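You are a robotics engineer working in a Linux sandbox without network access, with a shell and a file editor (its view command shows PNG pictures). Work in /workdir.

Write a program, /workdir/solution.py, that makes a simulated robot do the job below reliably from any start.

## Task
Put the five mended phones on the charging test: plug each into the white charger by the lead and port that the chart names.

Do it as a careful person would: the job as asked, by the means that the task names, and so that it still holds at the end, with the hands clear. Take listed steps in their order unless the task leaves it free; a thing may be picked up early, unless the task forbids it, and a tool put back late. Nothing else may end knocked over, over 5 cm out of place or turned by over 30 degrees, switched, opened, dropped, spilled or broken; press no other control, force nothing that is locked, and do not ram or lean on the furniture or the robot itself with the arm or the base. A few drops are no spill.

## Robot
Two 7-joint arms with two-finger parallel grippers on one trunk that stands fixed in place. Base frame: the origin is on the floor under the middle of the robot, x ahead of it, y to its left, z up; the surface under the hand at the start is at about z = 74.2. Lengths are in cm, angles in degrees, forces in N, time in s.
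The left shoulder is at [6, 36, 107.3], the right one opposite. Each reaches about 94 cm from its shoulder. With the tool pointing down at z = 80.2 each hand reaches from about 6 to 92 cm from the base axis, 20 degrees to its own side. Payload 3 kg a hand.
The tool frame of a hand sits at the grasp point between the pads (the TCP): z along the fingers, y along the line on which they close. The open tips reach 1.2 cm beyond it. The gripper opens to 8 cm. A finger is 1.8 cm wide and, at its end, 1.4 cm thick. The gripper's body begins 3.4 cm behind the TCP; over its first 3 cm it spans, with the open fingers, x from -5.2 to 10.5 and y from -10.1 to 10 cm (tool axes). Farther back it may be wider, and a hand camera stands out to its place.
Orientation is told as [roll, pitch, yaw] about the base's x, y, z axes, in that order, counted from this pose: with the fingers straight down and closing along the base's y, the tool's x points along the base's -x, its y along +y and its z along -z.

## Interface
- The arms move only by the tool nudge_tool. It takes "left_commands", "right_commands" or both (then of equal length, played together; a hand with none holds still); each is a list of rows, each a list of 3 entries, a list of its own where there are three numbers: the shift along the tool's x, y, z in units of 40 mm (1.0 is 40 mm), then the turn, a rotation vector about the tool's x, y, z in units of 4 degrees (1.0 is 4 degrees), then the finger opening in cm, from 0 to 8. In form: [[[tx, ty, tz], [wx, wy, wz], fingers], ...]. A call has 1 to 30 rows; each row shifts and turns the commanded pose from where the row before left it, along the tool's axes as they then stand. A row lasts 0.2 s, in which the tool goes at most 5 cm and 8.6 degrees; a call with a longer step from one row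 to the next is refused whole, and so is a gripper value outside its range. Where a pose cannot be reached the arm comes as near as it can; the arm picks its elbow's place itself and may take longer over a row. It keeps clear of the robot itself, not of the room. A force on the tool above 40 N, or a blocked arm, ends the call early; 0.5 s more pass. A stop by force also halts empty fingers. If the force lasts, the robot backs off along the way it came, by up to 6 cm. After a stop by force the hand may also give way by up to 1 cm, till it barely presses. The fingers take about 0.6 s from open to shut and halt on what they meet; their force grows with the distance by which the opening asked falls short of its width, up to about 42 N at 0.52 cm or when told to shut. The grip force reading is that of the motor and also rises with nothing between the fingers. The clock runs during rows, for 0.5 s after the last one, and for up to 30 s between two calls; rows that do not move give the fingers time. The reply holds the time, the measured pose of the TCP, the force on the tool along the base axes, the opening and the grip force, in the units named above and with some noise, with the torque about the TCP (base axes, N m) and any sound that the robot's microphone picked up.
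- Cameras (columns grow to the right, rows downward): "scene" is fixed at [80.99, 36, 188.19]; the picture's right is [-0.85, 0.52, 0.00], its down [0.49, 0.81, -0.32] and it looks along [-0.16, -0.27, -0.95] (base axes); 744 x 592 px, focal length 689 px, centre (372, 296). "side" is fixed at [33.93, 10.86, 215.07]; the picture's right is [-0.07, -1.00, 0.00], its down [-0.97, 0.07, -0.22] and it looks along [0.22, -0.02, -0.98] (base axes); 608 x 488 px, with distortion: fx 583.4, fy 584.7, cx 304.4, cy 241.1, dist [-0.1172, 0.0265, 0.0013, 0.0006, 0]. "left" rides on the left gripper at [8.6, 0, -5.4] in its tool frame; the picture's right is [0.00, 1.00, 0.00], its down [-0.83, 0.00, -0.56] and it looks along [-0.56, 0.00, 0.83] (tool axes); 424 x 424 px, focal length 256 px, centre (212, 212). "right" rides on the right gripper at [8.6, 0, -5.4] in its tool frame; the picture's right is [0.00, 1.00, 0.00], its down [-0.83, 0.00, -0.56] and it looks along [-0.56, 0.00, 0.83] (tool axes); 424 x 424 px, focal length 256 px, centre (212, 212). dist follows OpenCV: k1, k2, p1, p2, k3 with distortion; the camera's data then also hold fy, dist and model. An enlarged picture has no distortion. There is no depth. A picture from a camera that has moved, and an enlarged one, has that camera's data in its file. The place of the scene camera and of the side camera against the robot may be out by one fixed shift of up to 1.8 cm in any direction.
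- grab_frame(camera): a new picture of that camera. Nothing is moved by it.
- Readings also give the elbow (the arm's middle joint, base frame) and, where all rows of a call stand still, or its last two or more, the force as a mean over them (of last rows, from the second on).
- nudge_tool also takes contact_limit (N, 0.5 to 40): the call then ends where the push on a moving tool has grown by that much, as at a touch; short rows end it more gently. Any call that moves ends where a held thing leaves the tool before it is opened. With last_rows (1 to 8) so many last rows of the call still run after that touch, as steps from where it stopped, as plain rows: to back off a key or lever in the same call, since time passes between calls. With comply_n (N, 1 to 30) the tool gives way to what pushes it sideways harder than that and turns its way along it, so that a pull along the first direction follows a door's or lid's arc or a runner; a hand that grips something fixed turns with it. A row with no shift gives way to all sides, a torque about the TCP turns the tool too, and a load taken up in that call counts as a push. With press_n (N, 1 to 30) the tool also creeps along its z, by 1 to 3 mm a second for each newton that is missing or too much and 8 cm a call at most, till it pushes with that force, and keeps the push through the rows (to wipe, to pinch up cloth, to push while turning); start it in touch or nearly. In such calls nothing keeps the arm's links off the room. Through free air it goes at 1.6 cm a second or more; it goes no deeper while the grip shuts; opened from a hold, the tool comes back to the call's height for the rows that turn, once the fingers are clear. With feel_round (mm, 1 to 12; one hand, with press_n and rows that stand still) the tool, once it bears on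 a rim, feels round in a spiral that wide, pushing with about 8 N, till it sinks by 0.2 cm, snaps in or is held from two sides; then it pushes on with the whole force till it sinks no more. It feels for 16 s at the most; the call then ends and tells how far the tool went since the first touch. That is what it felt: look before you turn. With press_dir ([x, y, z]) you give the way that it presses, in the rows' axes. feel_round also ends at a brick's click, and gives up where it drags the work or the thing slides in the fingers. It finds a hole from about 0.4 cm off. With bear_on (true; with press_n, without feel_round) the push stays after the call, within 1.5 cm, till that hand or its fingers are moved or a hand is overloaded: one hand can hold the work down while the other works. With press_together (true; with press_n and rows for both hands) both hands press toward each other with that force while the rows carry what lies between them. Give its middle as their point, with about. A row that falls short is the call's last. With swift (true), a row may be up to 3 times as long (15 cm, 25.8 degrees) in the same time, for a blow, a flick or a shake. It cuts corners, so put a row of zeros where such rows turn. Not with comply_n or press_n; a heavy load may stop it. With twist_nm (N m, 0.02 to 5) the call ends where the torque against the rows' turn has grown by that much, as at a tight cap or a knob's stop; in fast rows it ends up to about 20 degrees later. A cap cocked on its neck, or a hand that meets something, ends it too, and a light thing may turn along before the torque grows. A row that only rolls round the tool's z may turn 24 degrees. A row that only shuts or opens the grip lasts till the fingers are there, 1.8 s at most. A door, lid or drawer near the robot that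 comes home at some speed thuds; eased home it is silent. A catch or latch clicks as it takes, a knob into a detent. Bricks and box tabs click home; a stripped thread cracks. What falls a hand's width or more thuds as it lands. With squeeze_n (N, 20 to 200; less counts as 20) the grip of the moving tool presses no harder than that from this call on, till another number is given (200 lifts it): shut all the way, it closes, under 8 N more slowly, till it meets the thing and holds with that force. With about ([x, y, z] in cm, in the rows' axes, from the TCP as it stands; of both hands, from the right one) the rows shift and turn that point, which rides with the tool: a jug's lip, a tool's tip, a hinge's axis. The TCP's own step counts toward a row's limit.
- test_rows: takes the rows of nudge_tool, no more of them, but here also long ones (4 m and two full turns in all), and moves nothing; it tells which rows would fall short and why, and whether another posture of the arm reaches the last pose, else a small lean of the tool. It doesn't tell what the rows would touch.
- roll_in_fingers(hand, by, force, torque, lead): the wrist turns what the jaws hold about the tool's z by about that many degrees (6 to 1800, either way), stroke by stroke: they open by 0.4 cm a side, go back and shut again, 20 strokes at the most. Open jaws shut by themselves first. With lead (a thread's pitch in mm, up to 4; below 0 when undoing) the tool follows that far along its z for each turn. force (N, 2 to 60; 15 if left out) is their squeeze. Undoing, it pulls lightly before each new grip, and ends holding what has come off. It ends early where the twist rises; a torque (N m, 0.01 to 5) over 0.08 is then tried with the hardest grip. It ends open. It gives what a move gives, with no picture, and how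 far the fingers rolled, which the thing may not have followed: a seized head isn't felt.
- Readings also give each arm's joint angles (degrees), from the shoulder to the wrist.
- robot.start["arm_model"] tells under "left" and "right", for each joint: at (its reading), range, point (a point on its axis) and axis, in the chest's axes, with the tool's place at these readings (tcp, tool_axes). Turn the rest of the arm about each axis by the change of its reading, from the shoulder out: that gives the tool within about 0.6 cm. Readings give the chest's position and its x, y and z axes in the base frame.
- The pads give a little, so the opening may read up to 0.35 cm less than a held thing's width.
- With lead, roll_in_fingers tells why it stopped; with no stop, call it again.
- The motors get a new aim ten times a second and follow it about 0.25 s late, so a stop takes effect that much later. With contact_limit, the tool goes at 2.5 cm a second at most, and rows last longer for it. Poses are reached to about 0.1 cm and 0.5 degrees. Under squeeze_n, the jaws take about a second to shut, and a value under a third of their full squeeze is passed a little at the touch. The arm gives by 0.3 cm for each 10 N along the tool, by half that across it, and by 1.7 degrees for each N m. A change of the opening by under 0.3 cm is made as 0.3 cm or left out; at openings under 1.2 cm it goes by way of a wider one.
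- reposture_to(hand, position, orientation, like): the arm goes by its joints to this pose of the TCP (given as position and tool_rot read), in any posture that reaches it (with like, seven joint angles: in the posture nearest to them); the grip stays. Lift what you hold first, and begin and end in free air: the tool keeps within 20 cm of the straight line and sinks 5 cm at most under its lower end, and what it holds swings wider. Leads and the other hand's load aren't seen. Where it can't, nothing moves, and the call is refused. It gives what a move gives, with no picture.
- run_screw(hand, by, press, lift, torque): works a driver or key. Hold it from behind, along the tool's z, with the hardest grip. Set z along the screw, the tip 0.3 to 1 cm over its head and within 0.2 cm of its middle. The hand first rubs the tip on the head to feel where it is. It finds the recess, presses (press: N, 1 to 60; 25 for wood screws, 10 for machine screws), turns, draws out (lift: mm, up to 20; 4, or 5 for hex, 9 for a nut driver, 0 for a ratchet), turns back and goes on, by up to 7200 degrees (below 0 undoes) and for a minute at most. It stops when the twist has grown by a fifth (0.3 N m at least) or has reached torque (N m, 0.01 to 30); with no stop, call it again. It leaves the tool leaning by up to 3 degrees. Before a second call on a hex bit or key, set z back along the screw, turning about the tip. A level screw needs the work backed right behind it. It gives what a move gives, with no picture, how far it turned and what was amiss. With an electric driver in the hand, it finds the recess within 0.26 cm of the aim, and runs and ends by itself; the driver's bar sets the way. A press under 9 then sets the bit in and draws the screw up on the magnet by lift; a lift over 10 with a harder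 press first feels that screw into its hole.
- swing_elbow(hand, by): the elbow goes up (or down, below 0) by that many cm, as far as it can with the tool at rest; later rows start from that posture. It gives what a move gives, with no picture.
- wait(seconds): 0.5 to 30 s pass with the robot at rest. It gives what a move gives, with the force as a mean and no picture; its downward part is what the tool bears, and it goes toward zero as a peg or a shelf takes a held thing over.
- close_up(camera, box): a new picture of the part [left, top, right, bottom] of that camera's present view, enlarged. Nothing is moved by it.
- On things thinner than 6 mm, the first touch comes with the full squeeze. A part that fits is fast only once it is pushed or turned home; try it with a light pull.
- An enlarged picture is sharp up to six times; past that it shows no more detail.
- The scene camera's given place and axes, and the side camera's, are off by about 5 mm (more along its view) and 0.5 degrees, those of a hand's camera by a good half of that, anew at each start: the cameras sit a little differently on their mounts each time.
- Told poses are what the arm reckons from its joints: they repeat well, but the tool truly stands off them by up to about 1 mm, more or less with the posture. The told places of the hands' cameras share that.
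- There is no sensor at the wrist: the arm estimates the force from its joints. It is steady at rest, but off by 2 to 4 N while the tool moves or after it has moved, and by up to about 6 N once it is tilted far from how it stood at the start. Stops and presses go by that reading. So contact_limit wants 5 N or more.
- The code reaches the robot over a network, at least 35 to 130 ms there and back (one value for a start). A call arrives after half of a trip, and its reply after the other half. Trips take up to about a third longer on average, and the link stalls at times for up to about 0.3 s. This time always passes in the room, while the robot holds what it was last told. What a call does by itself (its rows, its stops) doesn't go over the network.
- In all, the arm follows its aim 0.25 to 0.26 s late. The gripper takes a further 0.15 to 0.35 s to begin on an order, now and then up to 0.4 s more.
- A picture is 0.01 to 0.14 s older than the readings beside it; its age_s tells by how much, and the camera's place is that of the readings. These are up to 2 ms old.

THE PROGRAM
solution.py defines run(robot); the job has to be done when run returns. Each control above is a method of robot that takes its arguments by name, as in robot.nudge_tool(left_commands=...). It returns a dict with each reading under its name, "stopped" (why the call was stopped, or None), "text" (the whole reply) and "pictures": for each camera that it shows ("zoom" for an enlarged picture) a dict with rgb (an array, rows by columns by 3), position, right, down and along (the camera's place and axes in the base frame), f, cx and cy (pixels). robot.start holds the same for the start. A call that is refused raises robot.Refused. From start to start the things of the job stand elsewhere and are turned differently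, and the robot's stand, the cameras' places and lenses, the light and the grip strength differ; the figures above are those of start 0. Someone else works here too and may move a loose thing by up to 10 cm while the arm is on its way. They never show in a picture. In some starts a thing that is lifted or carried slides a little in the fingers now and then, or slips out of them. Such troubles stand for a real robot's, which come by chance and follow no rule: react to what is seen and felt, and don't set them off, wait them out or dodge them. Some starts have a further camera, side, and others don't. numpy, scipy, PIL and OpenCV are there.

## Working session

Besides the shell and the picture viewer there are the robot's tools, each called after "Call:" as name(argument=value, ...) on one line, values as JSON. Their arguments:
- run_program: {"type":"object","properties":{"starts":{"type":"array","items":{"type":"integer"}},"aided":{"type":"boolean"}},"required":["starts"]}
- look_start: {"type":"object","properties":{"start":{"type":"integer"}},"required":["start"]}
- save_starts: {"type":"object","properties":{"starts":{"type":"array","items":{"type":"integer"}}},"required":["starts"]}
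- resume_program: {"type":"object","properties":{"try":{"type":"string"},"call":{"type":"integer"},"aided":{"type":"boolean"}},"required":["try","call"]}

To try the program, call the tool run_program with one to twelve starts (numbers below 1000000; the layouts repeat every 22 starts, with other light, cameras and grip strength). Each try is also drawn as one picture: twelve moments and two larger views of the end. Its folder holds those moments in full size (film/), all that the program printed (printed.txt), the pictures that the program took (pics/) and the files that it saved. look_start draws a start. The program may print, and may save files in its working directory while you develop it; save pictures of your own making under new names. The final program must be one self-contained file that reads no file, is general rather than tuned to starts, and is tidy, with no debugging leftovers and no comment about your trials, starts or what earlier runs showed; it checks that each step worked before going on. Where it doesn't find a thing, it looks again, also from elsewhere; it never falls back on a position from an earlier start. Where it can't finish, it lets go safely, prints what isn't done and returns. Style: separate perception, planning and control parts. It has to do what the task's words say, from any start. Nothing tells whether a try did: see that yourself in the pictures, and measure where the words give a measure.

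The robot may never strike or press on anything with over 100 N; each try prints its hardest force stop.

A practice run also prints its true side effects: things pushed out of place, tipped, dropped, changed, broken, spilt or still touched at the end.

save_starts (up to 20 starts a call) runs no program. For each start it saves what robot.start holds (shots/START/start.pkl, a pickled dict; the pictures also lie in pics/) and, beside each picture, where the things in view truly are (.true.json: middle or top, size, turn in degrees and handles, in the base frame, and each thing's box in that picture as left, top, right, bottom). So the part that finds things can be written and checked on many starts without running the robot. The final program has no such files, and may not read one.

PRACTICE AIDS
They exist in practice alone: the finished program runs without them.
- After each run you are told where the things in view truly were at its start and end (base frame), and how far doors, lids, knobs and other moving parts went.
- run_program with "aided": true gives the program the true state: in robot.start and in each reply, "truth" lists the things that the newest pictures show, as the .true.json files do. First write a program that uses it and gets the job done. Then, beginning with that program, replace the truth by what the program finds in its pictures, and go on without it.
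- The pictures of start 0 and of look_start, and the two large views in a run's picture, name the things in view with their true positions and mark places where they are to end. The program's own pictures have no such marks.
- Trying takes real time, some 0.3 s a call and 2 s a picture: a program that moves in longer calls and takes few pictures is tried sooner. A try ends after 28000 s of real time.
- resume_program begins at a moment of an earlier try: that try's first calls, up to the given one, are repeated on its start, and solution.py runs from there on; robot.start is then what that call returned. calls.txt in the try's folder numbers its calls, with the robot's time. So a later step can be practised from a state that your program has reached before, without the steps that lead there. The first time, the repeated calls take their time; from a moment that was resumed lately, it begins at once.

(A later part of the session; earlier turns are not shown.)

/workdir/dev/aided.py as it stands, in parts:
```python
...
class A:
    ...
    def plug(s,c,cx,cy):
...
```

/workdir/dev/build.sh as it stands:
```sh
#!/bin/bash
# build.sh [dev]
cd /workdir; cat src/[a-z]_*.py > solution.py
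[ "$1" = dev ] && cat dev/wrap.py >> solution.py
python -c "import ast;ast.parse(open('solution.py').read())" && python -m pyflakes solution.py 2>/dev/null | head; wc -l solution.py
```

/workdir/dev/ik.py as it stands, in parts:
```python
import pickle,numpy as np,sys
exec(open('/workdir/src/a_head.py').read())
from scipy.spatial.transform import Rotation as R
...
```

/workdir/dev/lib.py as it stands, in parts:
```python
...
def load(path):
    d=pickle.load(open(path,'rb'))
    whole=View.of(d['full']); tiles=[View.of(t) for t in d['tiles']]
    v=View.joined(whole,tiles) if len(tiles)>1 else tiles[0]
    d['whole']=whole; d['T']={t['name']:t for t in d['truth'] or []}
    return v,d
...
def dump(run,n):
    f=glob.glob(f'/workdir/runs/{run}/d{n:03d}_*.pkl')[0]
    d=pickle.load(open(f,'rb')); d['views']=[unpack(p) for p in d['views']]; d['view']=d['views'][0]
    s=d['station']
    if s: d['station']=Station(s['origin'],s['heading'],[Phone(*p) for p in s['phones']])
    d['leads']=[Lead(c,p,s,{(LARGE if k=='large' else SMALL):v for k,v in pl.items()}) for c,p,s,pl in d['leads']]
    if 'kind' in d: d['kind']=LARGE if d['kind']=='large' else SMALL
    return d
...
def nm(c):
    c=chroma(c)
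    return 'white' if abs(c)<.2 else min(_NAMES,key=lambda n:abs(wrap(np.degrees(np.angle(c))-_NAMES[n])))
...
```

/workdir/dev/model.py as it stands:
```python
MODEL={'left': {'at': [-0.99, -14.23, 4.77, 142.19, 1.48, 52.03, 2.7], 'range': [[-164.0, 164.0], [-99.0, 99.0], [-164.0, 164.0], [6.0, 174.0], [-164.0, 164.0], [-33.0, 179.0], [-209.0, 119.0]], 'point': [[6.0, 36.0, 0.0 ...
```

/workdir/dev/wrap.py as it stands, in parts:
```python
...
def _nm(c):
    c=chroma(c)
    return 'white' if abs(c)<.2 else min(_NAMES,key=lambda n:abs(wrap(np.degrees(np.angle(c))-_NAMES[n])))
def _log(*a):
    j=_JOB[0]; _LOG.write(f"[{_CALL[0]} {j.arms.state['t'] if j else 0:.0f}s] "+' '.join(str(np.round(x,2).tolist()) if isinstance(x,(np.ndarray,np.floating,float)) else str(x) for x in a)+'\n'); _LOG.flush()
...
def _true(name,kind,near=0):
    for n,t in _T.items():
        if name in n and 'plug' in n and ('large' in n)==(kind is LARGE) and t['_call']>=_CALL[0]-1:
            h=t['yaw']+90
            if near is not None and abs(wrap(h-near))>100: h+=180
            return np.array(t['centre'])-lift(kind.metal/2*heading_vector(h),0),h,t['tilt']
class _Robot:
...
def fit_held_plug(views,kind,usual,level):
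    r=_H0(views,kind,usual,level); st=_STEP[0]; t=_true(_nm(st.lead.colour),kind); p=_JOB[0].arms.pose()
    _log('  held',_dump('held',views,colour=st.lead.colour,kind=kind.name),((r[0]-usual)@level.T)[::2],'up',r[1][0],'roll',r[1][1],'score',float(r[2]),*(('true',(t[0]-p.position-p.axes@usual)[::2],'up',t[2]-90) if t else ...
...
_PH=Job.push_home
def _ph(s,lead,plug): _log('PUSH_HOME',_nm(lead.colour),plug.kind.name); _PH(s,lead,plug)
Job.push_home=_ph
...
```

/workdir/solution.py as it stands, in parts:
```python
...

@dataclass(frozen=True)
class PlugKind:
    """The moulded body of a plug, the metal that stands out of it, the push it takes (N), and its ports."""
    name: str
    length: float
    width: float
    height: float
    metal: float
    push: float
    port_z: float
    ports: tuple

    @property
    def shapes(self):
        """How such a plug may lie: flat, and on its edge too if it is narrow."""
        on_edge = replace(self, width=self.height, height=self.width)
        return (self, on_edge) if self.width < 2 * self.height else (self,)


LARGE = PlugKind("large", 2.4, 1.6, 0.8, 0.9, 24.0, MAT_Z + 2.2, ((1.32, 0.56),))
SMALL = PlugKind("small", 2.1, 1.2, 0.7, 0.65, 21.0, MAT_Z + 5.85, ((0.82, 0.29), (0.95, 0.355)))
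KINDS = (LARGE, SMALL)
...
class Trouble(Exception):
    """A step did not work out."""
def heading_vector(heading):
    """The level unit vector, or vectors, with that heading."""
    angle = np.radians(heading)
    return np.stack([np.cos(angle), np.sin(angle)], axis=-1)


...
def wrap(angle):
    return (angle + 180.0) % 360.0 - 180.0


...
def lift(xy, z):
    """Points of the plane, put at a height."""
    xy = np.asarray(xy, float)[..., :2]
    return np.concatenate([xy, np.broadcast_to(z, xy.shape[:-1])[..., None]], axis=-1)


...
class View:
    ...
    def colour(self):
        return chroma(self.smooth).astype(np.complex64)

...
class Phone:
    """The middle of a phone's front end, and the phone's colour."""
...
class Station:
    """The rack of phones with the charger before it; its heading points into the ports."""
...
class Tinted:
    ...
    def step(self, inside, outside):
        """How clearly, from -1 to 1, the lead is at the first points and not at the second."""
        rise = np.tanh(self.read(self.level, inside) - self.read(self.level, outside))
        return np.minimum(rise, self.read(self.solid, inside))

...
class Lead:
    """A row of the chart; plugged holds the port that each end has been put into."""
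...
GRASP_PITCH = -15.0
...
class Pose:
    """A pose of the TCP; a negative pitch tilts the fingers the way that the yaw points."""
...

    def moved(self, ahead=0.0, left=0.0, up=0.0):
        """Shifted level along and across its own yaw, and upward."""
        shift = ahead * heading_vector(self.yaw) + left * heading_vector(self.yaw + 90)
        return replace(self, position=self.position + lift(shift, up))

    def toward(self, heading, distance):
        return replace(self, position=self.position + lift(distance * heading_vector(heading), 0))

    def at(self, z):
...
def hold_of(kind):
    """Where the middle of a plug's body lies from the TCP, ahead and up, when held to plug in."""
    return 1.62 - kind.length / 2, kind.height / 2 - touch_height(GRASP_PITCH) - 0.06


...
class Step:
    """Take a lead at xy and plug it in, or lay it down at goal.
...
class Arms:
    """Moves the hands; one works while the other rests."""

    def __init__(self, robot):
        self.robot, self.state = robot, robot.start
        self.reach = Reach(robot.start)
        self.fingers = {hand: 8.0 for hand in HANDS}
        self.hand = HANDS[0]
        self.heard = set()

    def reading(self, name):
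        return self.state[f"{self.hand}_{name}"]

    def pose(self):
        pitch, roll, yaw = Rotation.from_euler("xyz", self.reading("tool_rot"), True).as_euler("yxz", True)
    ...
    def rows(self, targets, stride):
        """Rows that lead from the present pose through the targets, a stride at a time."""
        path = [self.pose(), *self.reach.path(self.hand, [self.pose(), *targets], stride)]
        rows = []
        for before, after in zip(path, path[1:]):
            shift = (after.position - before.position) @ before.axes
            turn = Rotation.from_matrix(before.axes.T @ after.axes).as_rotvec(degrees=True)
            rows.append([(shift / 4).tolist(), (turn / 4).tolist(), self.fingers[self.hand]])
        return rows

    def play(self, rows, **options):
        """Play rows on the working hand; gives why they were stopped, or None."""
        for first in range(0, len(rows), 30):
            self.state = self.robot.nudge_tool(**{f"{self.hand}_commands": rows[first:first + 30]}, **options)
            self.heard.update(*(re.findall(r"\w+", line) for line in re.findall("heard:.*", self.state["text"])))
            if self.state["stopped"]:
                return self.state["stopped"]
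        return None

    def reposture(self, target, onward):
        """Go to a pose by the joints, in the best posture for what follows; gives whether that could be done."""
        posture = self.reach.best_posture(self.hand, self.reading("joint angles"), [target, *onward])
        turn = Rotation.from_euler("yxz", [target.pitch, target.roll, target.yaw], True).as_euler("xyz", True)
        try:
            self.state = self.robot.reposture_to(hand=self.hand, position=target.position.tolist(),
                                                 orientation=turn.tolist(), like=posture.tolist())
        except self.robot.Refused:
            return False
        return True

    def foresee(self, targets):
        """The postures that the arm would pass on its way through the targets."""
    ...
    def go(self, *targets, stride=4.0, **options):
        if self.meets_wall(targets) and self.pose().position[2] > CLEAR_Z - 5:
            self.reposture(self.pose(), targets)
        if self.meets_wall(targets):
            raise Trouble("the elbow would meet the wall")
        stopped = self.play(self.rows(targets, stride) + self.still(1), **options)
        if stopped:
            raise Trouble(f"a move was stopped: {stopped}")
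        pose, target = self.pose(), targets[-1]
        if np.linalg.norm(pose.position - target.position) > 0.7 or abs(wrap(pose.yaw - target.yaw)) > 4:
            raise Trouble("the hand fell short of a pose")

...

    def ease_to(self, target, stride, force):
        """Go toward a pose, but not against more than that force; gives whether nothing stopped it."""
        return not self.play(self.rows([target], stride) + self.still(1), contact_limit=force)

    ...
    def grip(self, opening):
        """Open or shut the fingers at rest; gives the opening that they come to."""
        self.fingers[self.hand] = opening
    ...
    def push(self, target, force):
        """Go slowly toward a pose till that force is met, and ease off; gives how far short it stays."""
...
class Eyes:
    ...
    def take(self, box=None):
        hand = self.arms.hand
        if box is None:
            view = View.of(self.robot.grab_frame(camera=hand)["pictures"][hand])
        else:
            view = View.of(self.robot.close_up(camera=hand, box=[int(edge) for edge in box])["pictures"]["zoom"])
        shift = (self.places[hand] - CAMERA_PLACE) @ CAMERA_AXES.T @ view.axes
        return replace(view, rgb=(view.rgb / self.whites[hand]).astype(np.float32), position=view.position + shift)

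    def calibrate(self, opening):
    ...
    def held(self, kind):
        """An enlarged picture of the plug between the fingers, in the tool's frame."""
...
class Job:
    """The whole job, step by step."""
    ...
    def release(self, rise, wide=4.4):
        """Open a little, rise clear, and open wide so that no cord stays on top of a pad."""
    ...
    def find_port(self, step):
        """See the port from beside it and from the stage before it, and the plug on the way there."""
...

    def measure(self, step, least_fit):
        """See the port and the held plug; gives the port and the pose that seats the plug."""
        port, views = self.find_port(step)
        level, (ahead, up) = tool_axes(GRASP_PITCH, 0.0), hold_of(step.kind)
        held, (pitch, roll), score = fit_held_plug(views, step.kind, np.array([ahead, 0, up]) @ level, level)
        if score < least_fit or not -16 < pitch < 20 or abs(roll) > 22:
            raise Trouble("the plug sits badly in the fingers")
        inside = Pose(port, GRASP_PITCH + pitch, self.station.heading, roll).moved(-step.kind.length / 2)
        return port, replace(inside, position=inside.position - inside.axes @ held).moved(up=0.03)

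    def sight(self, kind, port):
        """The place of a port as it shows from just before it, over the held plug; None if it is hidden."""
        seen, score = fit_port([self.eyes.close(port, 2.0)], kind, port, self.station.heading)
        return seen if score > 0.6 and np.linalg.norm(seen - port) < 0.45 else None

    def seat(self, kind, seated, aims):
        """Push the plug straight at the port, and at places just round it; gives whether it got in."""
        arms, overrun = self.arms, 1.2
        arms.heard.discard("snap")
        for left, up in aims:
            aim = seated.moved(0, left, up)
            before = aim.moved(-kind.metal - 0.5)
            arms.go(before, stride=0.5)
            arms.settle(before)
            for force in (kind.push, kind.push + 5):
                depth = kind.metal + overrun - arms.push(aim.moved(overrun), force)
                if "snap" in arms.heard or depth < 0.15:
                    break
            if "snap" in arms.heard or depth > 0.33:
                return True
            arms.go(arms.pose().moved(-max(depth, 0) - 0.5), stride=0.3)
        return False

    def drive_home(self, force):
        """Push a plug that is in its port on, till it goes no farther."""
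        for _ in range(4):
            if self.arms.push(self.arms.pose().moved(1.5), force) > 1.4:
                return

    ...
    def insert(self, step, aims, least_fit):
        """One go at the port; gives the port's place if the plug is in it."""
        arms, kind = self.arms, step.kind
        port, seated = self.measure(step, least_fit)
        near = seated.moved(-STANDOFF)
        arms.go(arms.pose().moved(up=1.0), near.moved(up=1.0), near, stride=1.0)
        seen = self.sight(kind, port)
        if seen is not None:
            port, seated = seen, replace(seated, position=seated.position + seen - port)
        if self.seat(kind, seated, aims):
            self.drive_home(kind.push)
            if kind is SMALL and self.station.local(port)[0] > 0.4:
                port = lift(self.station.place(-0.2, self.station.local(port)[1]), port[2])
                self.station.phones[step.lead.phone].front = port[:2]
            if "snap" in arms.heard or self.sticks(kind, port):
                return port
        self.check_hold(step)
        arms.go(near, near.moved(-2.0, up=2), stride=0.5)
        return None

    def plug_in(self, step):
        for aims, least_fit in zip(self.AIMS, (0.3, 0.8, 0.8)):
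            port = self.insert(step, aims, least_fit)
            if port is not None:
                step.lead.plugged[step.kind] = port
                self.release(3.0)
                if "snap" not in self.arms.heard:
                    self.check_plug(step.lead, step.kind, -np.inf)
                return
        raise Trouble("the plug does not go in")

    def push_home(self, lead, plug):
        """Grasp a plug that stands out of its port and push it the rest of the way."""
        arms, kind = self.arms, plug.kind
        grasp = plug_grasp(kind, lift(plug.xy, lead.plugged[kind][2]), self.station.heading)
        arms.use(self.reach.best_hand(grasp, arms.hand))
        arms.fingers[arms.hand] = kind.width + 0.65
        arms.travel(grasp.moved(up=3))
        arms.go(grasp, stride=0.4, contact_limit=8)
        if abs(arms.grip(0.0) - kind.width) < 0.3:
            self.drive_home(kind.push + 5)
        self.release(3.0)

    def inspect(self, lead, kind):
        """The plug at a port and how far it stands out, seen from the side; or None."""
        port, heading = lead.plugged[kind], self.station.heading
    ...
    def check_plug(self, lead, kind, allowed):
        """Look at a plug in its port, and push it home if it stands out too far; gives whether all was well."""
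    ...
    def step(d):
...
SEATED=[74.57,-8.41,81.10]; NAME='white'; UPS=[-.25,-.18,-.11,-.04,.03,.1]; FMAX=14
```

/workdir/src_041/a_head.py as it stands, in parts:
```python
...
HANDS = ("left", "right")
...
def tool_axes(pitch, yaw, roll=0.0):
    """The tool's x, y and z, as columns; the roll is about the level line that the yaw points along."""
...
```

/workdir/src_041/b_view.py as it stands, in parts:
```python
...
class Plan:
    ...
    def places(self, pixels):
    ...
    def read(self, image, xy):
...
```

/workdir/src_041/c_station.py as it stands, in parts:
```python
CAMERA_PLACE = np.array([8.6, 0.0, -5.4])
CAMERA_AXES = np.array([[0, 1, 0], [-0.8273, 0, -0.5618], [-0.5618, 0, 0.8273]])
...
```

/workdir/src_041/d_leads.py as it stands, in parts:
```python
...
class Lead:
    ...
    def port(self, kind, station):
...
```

```bash
cd /workdir && cat > dev/t17.py <<'E'
exec(open('/workdir/dev/lib.py').read())
import re
for run in sorted(glob.glob(f'/workdir/runs/{sys.argv[1]}')):
    name=run.split('/')[-1]; L=open(run+'/log.txt').read()
    cam=eval(re.search(r'cam (\[\[.*\]\])',L)[1]); places={h:CAMERA_PLACE+np.array(c)@CAMERA_AXES for h,c in zip(HANDS,cam)}
    o={'left':[],'right':[]}; offs={'left':[],'right':[]}
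    for m in re.finditer(r'port d(\d+) \[(\S+), (\S+), (\S+)\] sight .* score (0\.[89]|1)',L):
        d=pickle.load(open(glob.glob(f'{run}/d{m[1]}_*.pkl')[0],'rb')); s=d['state']; h=d['hand']; v=d['views'][0]
        p=np.array(s[h+'_position']); pitch,roll,yaw=Rotation.from_euler('xyz',s[h+'_tool_rot'],True).as_euler('yxz',True); A=tool_axes(pitch,yaw,roll)
        fix=p+A@places[h]-v['position']; port=np.array([float(m[i]) for i in (2,3,4)])
        cy=round((d['station']['origin'][1]+1)/5)*5-1; cx=round((d['station']['origin'][0]+.3-66.2)/5)*5+66.2
        S=d['kind']=='small'; pitch_=7.6 if S else 3.6
        true=np.array([cx-(0 if S else 5.7),cy+round((port[1]-cy)/pitch_)*pitch_,80.05 if S else 76.4])
        if abs(port[0]-true[0])<1: o[h].append(np.r_[port-true,port+fix-true]); offs[h].append(fix)
    for h in HANDS:
        if o[h]:
            a=np.array(o[h]); f=lambda x:' '.join(f'{v*100:+3.0f}' for v in x)
            print(name[-2:],h[0],len(a),'old',f(a.mean(0)[:3]),'| new',f(a.mean(0)[3:]),'| sd',f(a.std(0)[3:]),'| fix sd',f(np.std(offs[h],0)))
E
OMP_NUM_THREADS=1 python dev/t17.py '041_*' | sort -k2,2 -s
```

```text
67 l 4 old  -8  +0  +3 | new  +1  -5  -3 | sd  +5  +2  +2 | fix sd  +3  +1  +1
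68 l 7 old  +2  -6  +6 | new  +1  -2  +3 | sd  +5  +2  +4 | fix sd  +1  +2  +1
70 l 5 old -19  -1  +2 | new -12  -0  -1 | sd +15  +1  +2 | fix sd  +3  +2  +2
72 l 6 old -10  -7  +4 | new  -7  -2  +0 | sd  +3  +1  +4 | fix sd  +1  +1  +2
73 l 4 old -14 -16 +10 | new  -7 -15  +6 | sd  +2  +2  +3 | fix sd  +1  +2  +2
74 l 10 old  +4  +2  +9 | new  +1  -4  +3 | sd  +3  +2  +3 | fix sd  +2  +2  +1
75 l 5 old -16 -10  +4 | new  -8  -8  +1 | sd  +4  +2  +2 | fix sd  +1  +2  +1
77 l 4 old  -2  -7  +2 | new  -8  -6  -4 | sd  +6  +1  +2 | fix sd  +3  +1  +1
78 l 4 old -12  +6  +4 | new  -8  +1  -1 | sd  +4  +1  +3 | fix sd  +1  +1  +2
79 l 6 old  -2  +2  +4 | new  -6  -2  +3 | sd  +7  +1  +2 | fix sd  +2  +1  +2
82 l 7 old  +3  -4  +1 | new  +1  +3  -4 | sd  +4  +1  +2 | fix sd  +2  +1  +1
83 l 4 old -13  -3  -1 | new  -3  -5  -6 | sd  +3  +0  +9 | fix sd  +1  +1  +1
67 r 5 old  -7 -12 -13 | new  +1  -4  -5 | sd  +5  +1  +2 | fix sd  +1  +1  +2
68 r 3 old  -5  +6 -15 | new  -7  +0  -9 | sd  +2  +1  +2 | fix sd  +1  +0  +1
70 r 3 old  -4  -8  -6 | new  -2  -2  -1 | sd  +3  +2  +3 | fix sd  +0  +2  +2
72 r 4 old  +7  -6 -20 | new  +3  -8 -15 | sd  +2  +2  +1 | fix sd  +1  +2  +1
73 r 6 old  -7  +2  +0 | new  -6  +9  +5 | sd  +3  +1  +3 | fix sd  +1  +1  +1
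75 r 6 old  -2 -21 -12 | new  -1 -13  -7 | sd  +6  +1  +2 | fix sd  +1  +2  +1
77 r 16 old  -5 +16  -6 | new  -1  +7  +3 | sd  +4  +2  +2 | fix sd  +2  +2  +2
78 r 6 old  +1  -4 -17 | new  -1  -0  -2 | sd  +3  +1  +2 | fix sd  +1  +2  +1
79 r 4 old  -4  +2  -7 | new  +4  -1  -1 | sd  +4  +1  +2 | fix sd  +1  +1  +1
82 r 1 old  -8  +7  -9 | new -13  +1  +0 | sd  +0  +0  +0 | fix sd  +0  +0  +0
```

```bash
cd /workdir && cat > dev/ed.py <<'E'
def sub(path,old,new):
    s=open(path).read(); assert s.count(old)==1,(path,old,s.count(old)); open(path,'w').write(s.replace(old,new))
def between(path,a,b,new):
    s=open(path).read(); assert s.count(a)==1,(a,s.count(a)); i=s.index(a); j=s.index(b,i); open(path,'w').write(s[:i]+new+s[j:])
A,B,C,D,E,F,G=['/workdir/src/'+n+'.py' for n in 'a_head b_view c_station d_leads e_close f_plan g_control'.split()]; W='/workdir/dev/wrap.py'
E
python - <<'X'
exec(open('/workdir/dev/ed.py').read())
sub(G,'''        shift = (self.places[hand] - CAMERA_PLACE) @ CAMERA_AXES.T @ view.axes
        return replace(view, rgb=(view.rgb / self.whites[hand]).astype(np.float32), position=view.position + shift)
''','''        position = self.arms.pose().position + self.places[hand] @ CAMERA_AXES.T @ view.axes
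        return replace(view, rgb=(view.rgb / self.whites[hand]).astype(np.float32), position=position)
''')
sub(G,'''    """Moves the hands; one works while the other rests."""
''','''    """Moves the hands; one works while the other rests.

    Each move ends a little off its aim, by chance. scatter is the part of the last miss that is
    put down to this, and that the next move therefore does not make up for.
    """
''')
sub(G,'''        self.heard = set()
''','''        self.heard = set()
        self.scatter = np.zeros(3)
''')
sub(G,'''        path = [self.pose(), *self.reach.path(self.hand, [self.pose(), *targets], stride)]
''','''        start = self.pose().shifted(-self.scatter)
        path = [start, *self.reach.path(self.hand, [start, *targets], stride)]
''')
sub(G,'''        for first in range(0, len(rows), 30):
''','''        self.scatter = np.zeros(3)
        for first in range(0, len(rows), 30):
''')
sub(G,'''        except self.robot.Refused:
            return False
        return True
''','''        except self.robot.Refused:
            return False
        self.scatter = np.zeros(3)
        return True
''')
between(G,'        pose, target = self.pose(), targets[-1]\n','    def ease_to','''        miss = self.pose().position - targets[-1].position
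        if np.linalg.norm(miss) > 0.7 or abs(wrap(self.pose().yaw - targets[-1].yaw)) > 4:
            raise Trouble("the hand fell short of a pose")
        self.scatter = np.clip(0.65 * miss, -0.06, 0.06)

''')
sub(F,'''    def moved(self, ahead=0.0, left=0.0, up=0.0):
        """Shifted level along and across its own yaw, and upward."""
        shift = ahead * heading_vector(self.yaw) + left * heading_vector(self.yaw + 90)
        return replace(self, position=self.position + lift(shift, up))

    def toward(self, heading, distance):
        return replace(self, position=self.position + lift(distance * heading_vector(heading), 0))
''','''    def shifted(self, shift):
        return replace(self, position=self.position + shift)

    def moved(self, ahead=0.0, left=0.0, up=0.0):
        """Shifted level along and across its own yaw, and upward."""
        return self.shifted(lift(ahead * heading_vector(self.yaw) + left * heading_vector(self.yaw + 90), up))

    def toward(self, heading, distance):
        return self.shifted(lift(distance * heading_vector(heading), 0))
''')
sub(F,'''@dataclass(frozen=True)
class Grip:''','''@dataclass(frozen=True)
class Hold:
    """How a plug sits in the fingers: its middle in the tool's frame, and the pitch and roll that level it."""
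    kind: PlugKind
    middle: np.ndarray
    pitch: float
    roll: float

    def tip(self, pose):
        """Where the end of its metal is with the hand at a pose."""
        ahead = tool_axes(self.pitch, 0.0, self.roll)[0]
        return pose.position + pose.axes @ (self.middle + (self.kind.length / 2 + self.kind.metal) * ahead)

    def pointing(self, tip, heading):
        """The pose in which it lies level with that heading, and the end of its metal is at tip."""
        pose = Pose(tip, self.pitch, heading, self.roll)
        return pose.shifted(tip - self.tip(pose))


@dataclass(frozen=True)
class Grip:''')
between(G,'    def measure(self','    def sight(self','''    def find_hold(self, kind, views, least_fit):
        """How the plug sits in the fingers; None if it can't be made out or is too far askew."""
        level, (ahead, up) = tool_axes(GRASP_PITCH, 0.0), hold_of(kind)
        middle, (pitch, roll), score = fit_held_plug(views, kind, np.array([ahead, 0, up]) @ level, level)
        usable = score > least_fit and -16 < pitch < 20 and abs(roll) < 22
        return Hold(kind, middle, GRASP_PITCH + pitch, roll) if usable else None

    def measure(self, step, least_fit):
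        """See the port and the held plug; gives the port and the pose that seats the plug."""
        port, views = self.find_port(step)
        hold = self.find_hold(step.kind, views, least_fit)
        if hold is None:
            raise Trouble("the plug sits badly in the fingers")
        return port, hold.pointing(port, self.station.heading).moved(step.kind.metal, up=0.03)

''')
between(G,'    def seat(self','    def drive_home','''    def seat(self, kind, seated, aims):
        """Push the plug straight at the port, and at places just round it; gives whether it got in."""
        arms, overrun = self.arms, 1.2
        arms.heard.discard("snap")
        for left, up in aims:
            aim = seated.moved(0, left, up)
            arms.go(aim.moved(-kind.metal - 0.5), stride=0.5)
            depth = kind.metal + overrun - arms.push(aim.moved(overrun), kind.push)
            if "snap" not in arms.heard and 0.15 < depth < 0.33:
                depth += 1.5 - arms.push(arms.pose().moved(1.5), kind.push + 3)
            if "snap" in arms.heard or depth >= 0.33:
                return True
            arms.go(arms.pose().moved(-max(depth, 0) - 0.5), stride=0.3)
        return False

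    def straighten(self, kind):
        """Turn the hand about the tip of a plug that is in the mouth of its port, till the plug lies level."""
        hold = self.find_hold(kind, [self.eyes.held(kind)], 0.75)
        if hold:
            start, heading = self.arms.pose(), self.station.heading
            self.arms.ease_to(hold.pointing(hold.tip(start), heading), 0.1, 12)

''')
sub(G,'''replace(seated, position=seated.position + seen - port)
        if self.seat(kind, seated, aims):
''','''seated.shifted(seen - port)
        if self.seat(kind, seated, aims):
            if "snap" not in arms.heard:
                self.straighten(kind)
''')
sub(G,'(0.3, 0.8, 0.8)','(0.3, 0.88, 0.88)')
sub(G,'''        if abs(arms.grip(0.0) - kind.width) < 0.3:
            self.drive_home(kind.push + 5)
''','''        if abs(arms.grip(0.0) - kind.width) < 0.3:
            self.straighten(kind)
            self.drive_home(kind.push + 3)
        else:
            del lead.plugged[kind]
''')
sub(W,"st=_STEP[0]; t=_true(_nm(st.lead.colour),kind);","st=_STEP[0]; t=_true(_nm(st.lead.colour),kind);") 
sub(W,"def _ph(s,lead,plug): _log('PUSH_HOME',_nm(lead.colour),plug.kind.name);","def _ph(s,lead,plug): _log('PUSH_HOME',_nm(lead.colour),plug.kind.name); _STEP[0]=Step(0,lead,*[None]*5);")
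X
grep -n "settle" src/*.py dev/wrap.py; dev/build.sh dev
cat > dev/exp_wedge.py <<'E'

_run1=run
def run(robot):
    st=dict(robot.wait(seconds=.5)); st['arm_model']=MODEL; st['pictures']={h:robot.grab_frame(camera=h)['pictures'][h] for h in HANDS}
    class R:
        start=st; Refused=robot.Refused
        def __getattr__(s,n): return getattr(robot,n)
    j=Job(_Robot(R())); arms=j.arms; arms.hand='right'; arms.fingers['right']=0.0; arms.reach.wall=99
    j.eyes.places['right']=CAMERA_PLACE+np.array(CAM)@CAMERA_AXES
    j.station=Station(np.array(ORIGIN),0.0,[Phone(np.array([76.2,0]),np.array(c)) for c in PHONES])
    lead=Lead(np.array(COLOUR),PHONE,np.zeros(3)); j.leads=[lead]; _STEP[0]=Step(0,lead,*[None]*5)
    seated=replace(arms.pose(),position=np.array(SEATED))
    r=j.seat(SMALL,seated,AIMS)
    if r and 'snap' not in arms.heard:
        if RELEASE:
            lead.plugged[SMALL]=np.array(PORT); j.release(3.0); j.check_plug(lead,SMALL,-9)
        else: j.straighten(SMALL); _log(arms.pose()); j.find_hold(SMALL,[j.eyes.held(SMALL)],0); j.drive_home(21)
    if not RELEASE: j.find_hold(SMALL,[j.eyes.held(SMALL)],0); j.release(3.0)
    _log(arms.heard); print(open('log.txt').read())
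E
OMP_NUM_THREADS=1 python - <<'E' > dev/exp_c.py
exec(open('/workdir/dev/lib.py').read())
d=dump('041_start77',72); l=[l for l in d['leads'] if nm(l.colour)=='white'][0]
print(f"ORIGIN={d['station'].origin.tolist()}; PHONES={[p.colour.tolist() for p in d['station'].phones]}; COLOUR={l.colour.tolist()}; PHONE={l.phone}; CAM=[.22,.1,0]; PORT=[76.23,-8.5,80.05]")
E
cat dev/model.py dev/exp_c.py dev/exp_wedge.py >> solution.py; echo "SEATED=[74.57,-8.41,81.10]; AIMS=[(0,0),(-.03,-.05),(-.06,-.05)]; RELEASE=False" >> solution.py
```

```text
2195 solution.py
```

Call:
resume_program(try="041_start77", call=579, aided=true)

```text
start 77: the program ran to its end; ended at 1267 s after 16 calls; force stops 0; side effects: none; picture: runs/045_start77/film.png
truly, at the start (base frame, cm): green lead middle [64.7, 26.8, 74.4]; large green plug middle [63.2, 16.4, 74.6], turned -176.0 degrees; oval green plug middle [67.5, 16.7, 74.5], turned -176.0 degrees; red lead middle [50.8, 20.3, 74.2]; large red plug middle [47.6, 10.3, 74.4], turned 175.0 degrees; small red plug middle [52.0, 10.0, 74.3], turned 175.0 degrees; yellow lead middle [62.3, -0.7, 74.4]; large yellow plug middle [60.1, 9.6, 74.6], turned 0.0 degrees; oval yellow plug middle [64.5, 9.5, 74.5], turned 0.0 degrees; white lead middle [54.2, -21.8, 74.3]; large white plug middle [54.2, -11.4, 74.6], turned -12.0 degrees; small white plug middle [58.5, -12.4, 74.5], turned -12.0 degrees; blue lead middle [77.3, -28.0, 74.4]; large blue plug middle [70.3, -20.2, 74.6], turned 30.0 degrees; oval blue plug middle [74.1, -18.1, 74.5], turned 30.0 degrees; mended phone middle [82.5, 14.2, 80.0], turned -90.0 degrees
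truly, at the end (base frame, cm): green lead middle [63.3, 9.8, 76.5]; large green plug middle [69.8, 2.6, 76.4], turned -90.0 degrees; oval green plug middle [75.4, 14.2, 80.0], turned -90.0 degrees; red lead middle [53.7, -0.5, 75.0]; large red plug middle [69.7, -4.6, 76.4], turned -90.0 degrees; small red plug middle [44.8, 12.3, 74.3], turned 23.0 degrees; yellow lead middle [54.5, 2.0, 74.6]; large yellow plug middle [69.8, 6.2, 76.4], turned -90.0 degrees; oval yellow plug middle [46.7, -11.9, 74.3], turned 161.0 degrees; white lead middle [63.5, -10.3, 76.2]; large white plug middle [69.7, -8.2, 76.4], turned -90.0 degrees; small white plug middle [75.3, -8.5, 80.0], turned -90.0 degrees; blue lead middle [54.8, -0.3, 75.3]; large blue plug middle [69.7, -1.0, 76.4], turned -90.0 degrees; oval blue plug middle [40.0, -4.1, 74.6], turned -98.0 degrees; mended phone middle [82.0, -8.6, 80.1], turned -90.0 degrees
[9 1260s]   seat True off [0.06, -0.09, -0.18] pushes 1.83 1.78 1.69 0.95s
[10 1260s]   held d001 [-0.03, 0.07] up 9.0 roll 0.0 score 1.0 true [-0.12, 0.08] up 9
[13 1267s] {'snap', 'heard'}
```

```bash
cd /workdir && ls && ls runs | tail -30 && wc -l src/*.py && cat dev/build.sh && df -h . | tail -1
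```

```text
dev
pics
runs
shots
solution.py
src
src_020
src_024
src_025
src_033
src_037
src_040
src_041
start0
v
037_start71
037_start73
037_start75
037_start77
037_start79
037_start80
037_start81
038_start52
039_start46
039_start69
039_start80
040_start46
040_start69
040_start80
041_start67
041_start68
041_start70
041_start72
041_start73
041_start74
041_start75
041_start77
041_start78
041_start79
041_start82
041_start83
042_start77
043_start77
044_start77
045_start77
  135 src/a_head.py
  134 src/b_view.py
  211 src/c_station.py
  306 src/d_leads.py
   98 src/e_close.py
  572 src/f_plan.py
  581 src/g_control.py
 2037 total
#!/bin/bash
# build.sh [dev]
cd /workdir; cat src/[a-z]_*.py > solution.py
[ "$1" = dev ] && cat dev/wrap.py >> solution.py
python -c "import ast;ast.parse(open('solution.py').read())" && python -m pyflakes solution.py 2>/dev/null | head; wc -l solution.py
/dev/vda        252G  5.2G   76G   7% /
```

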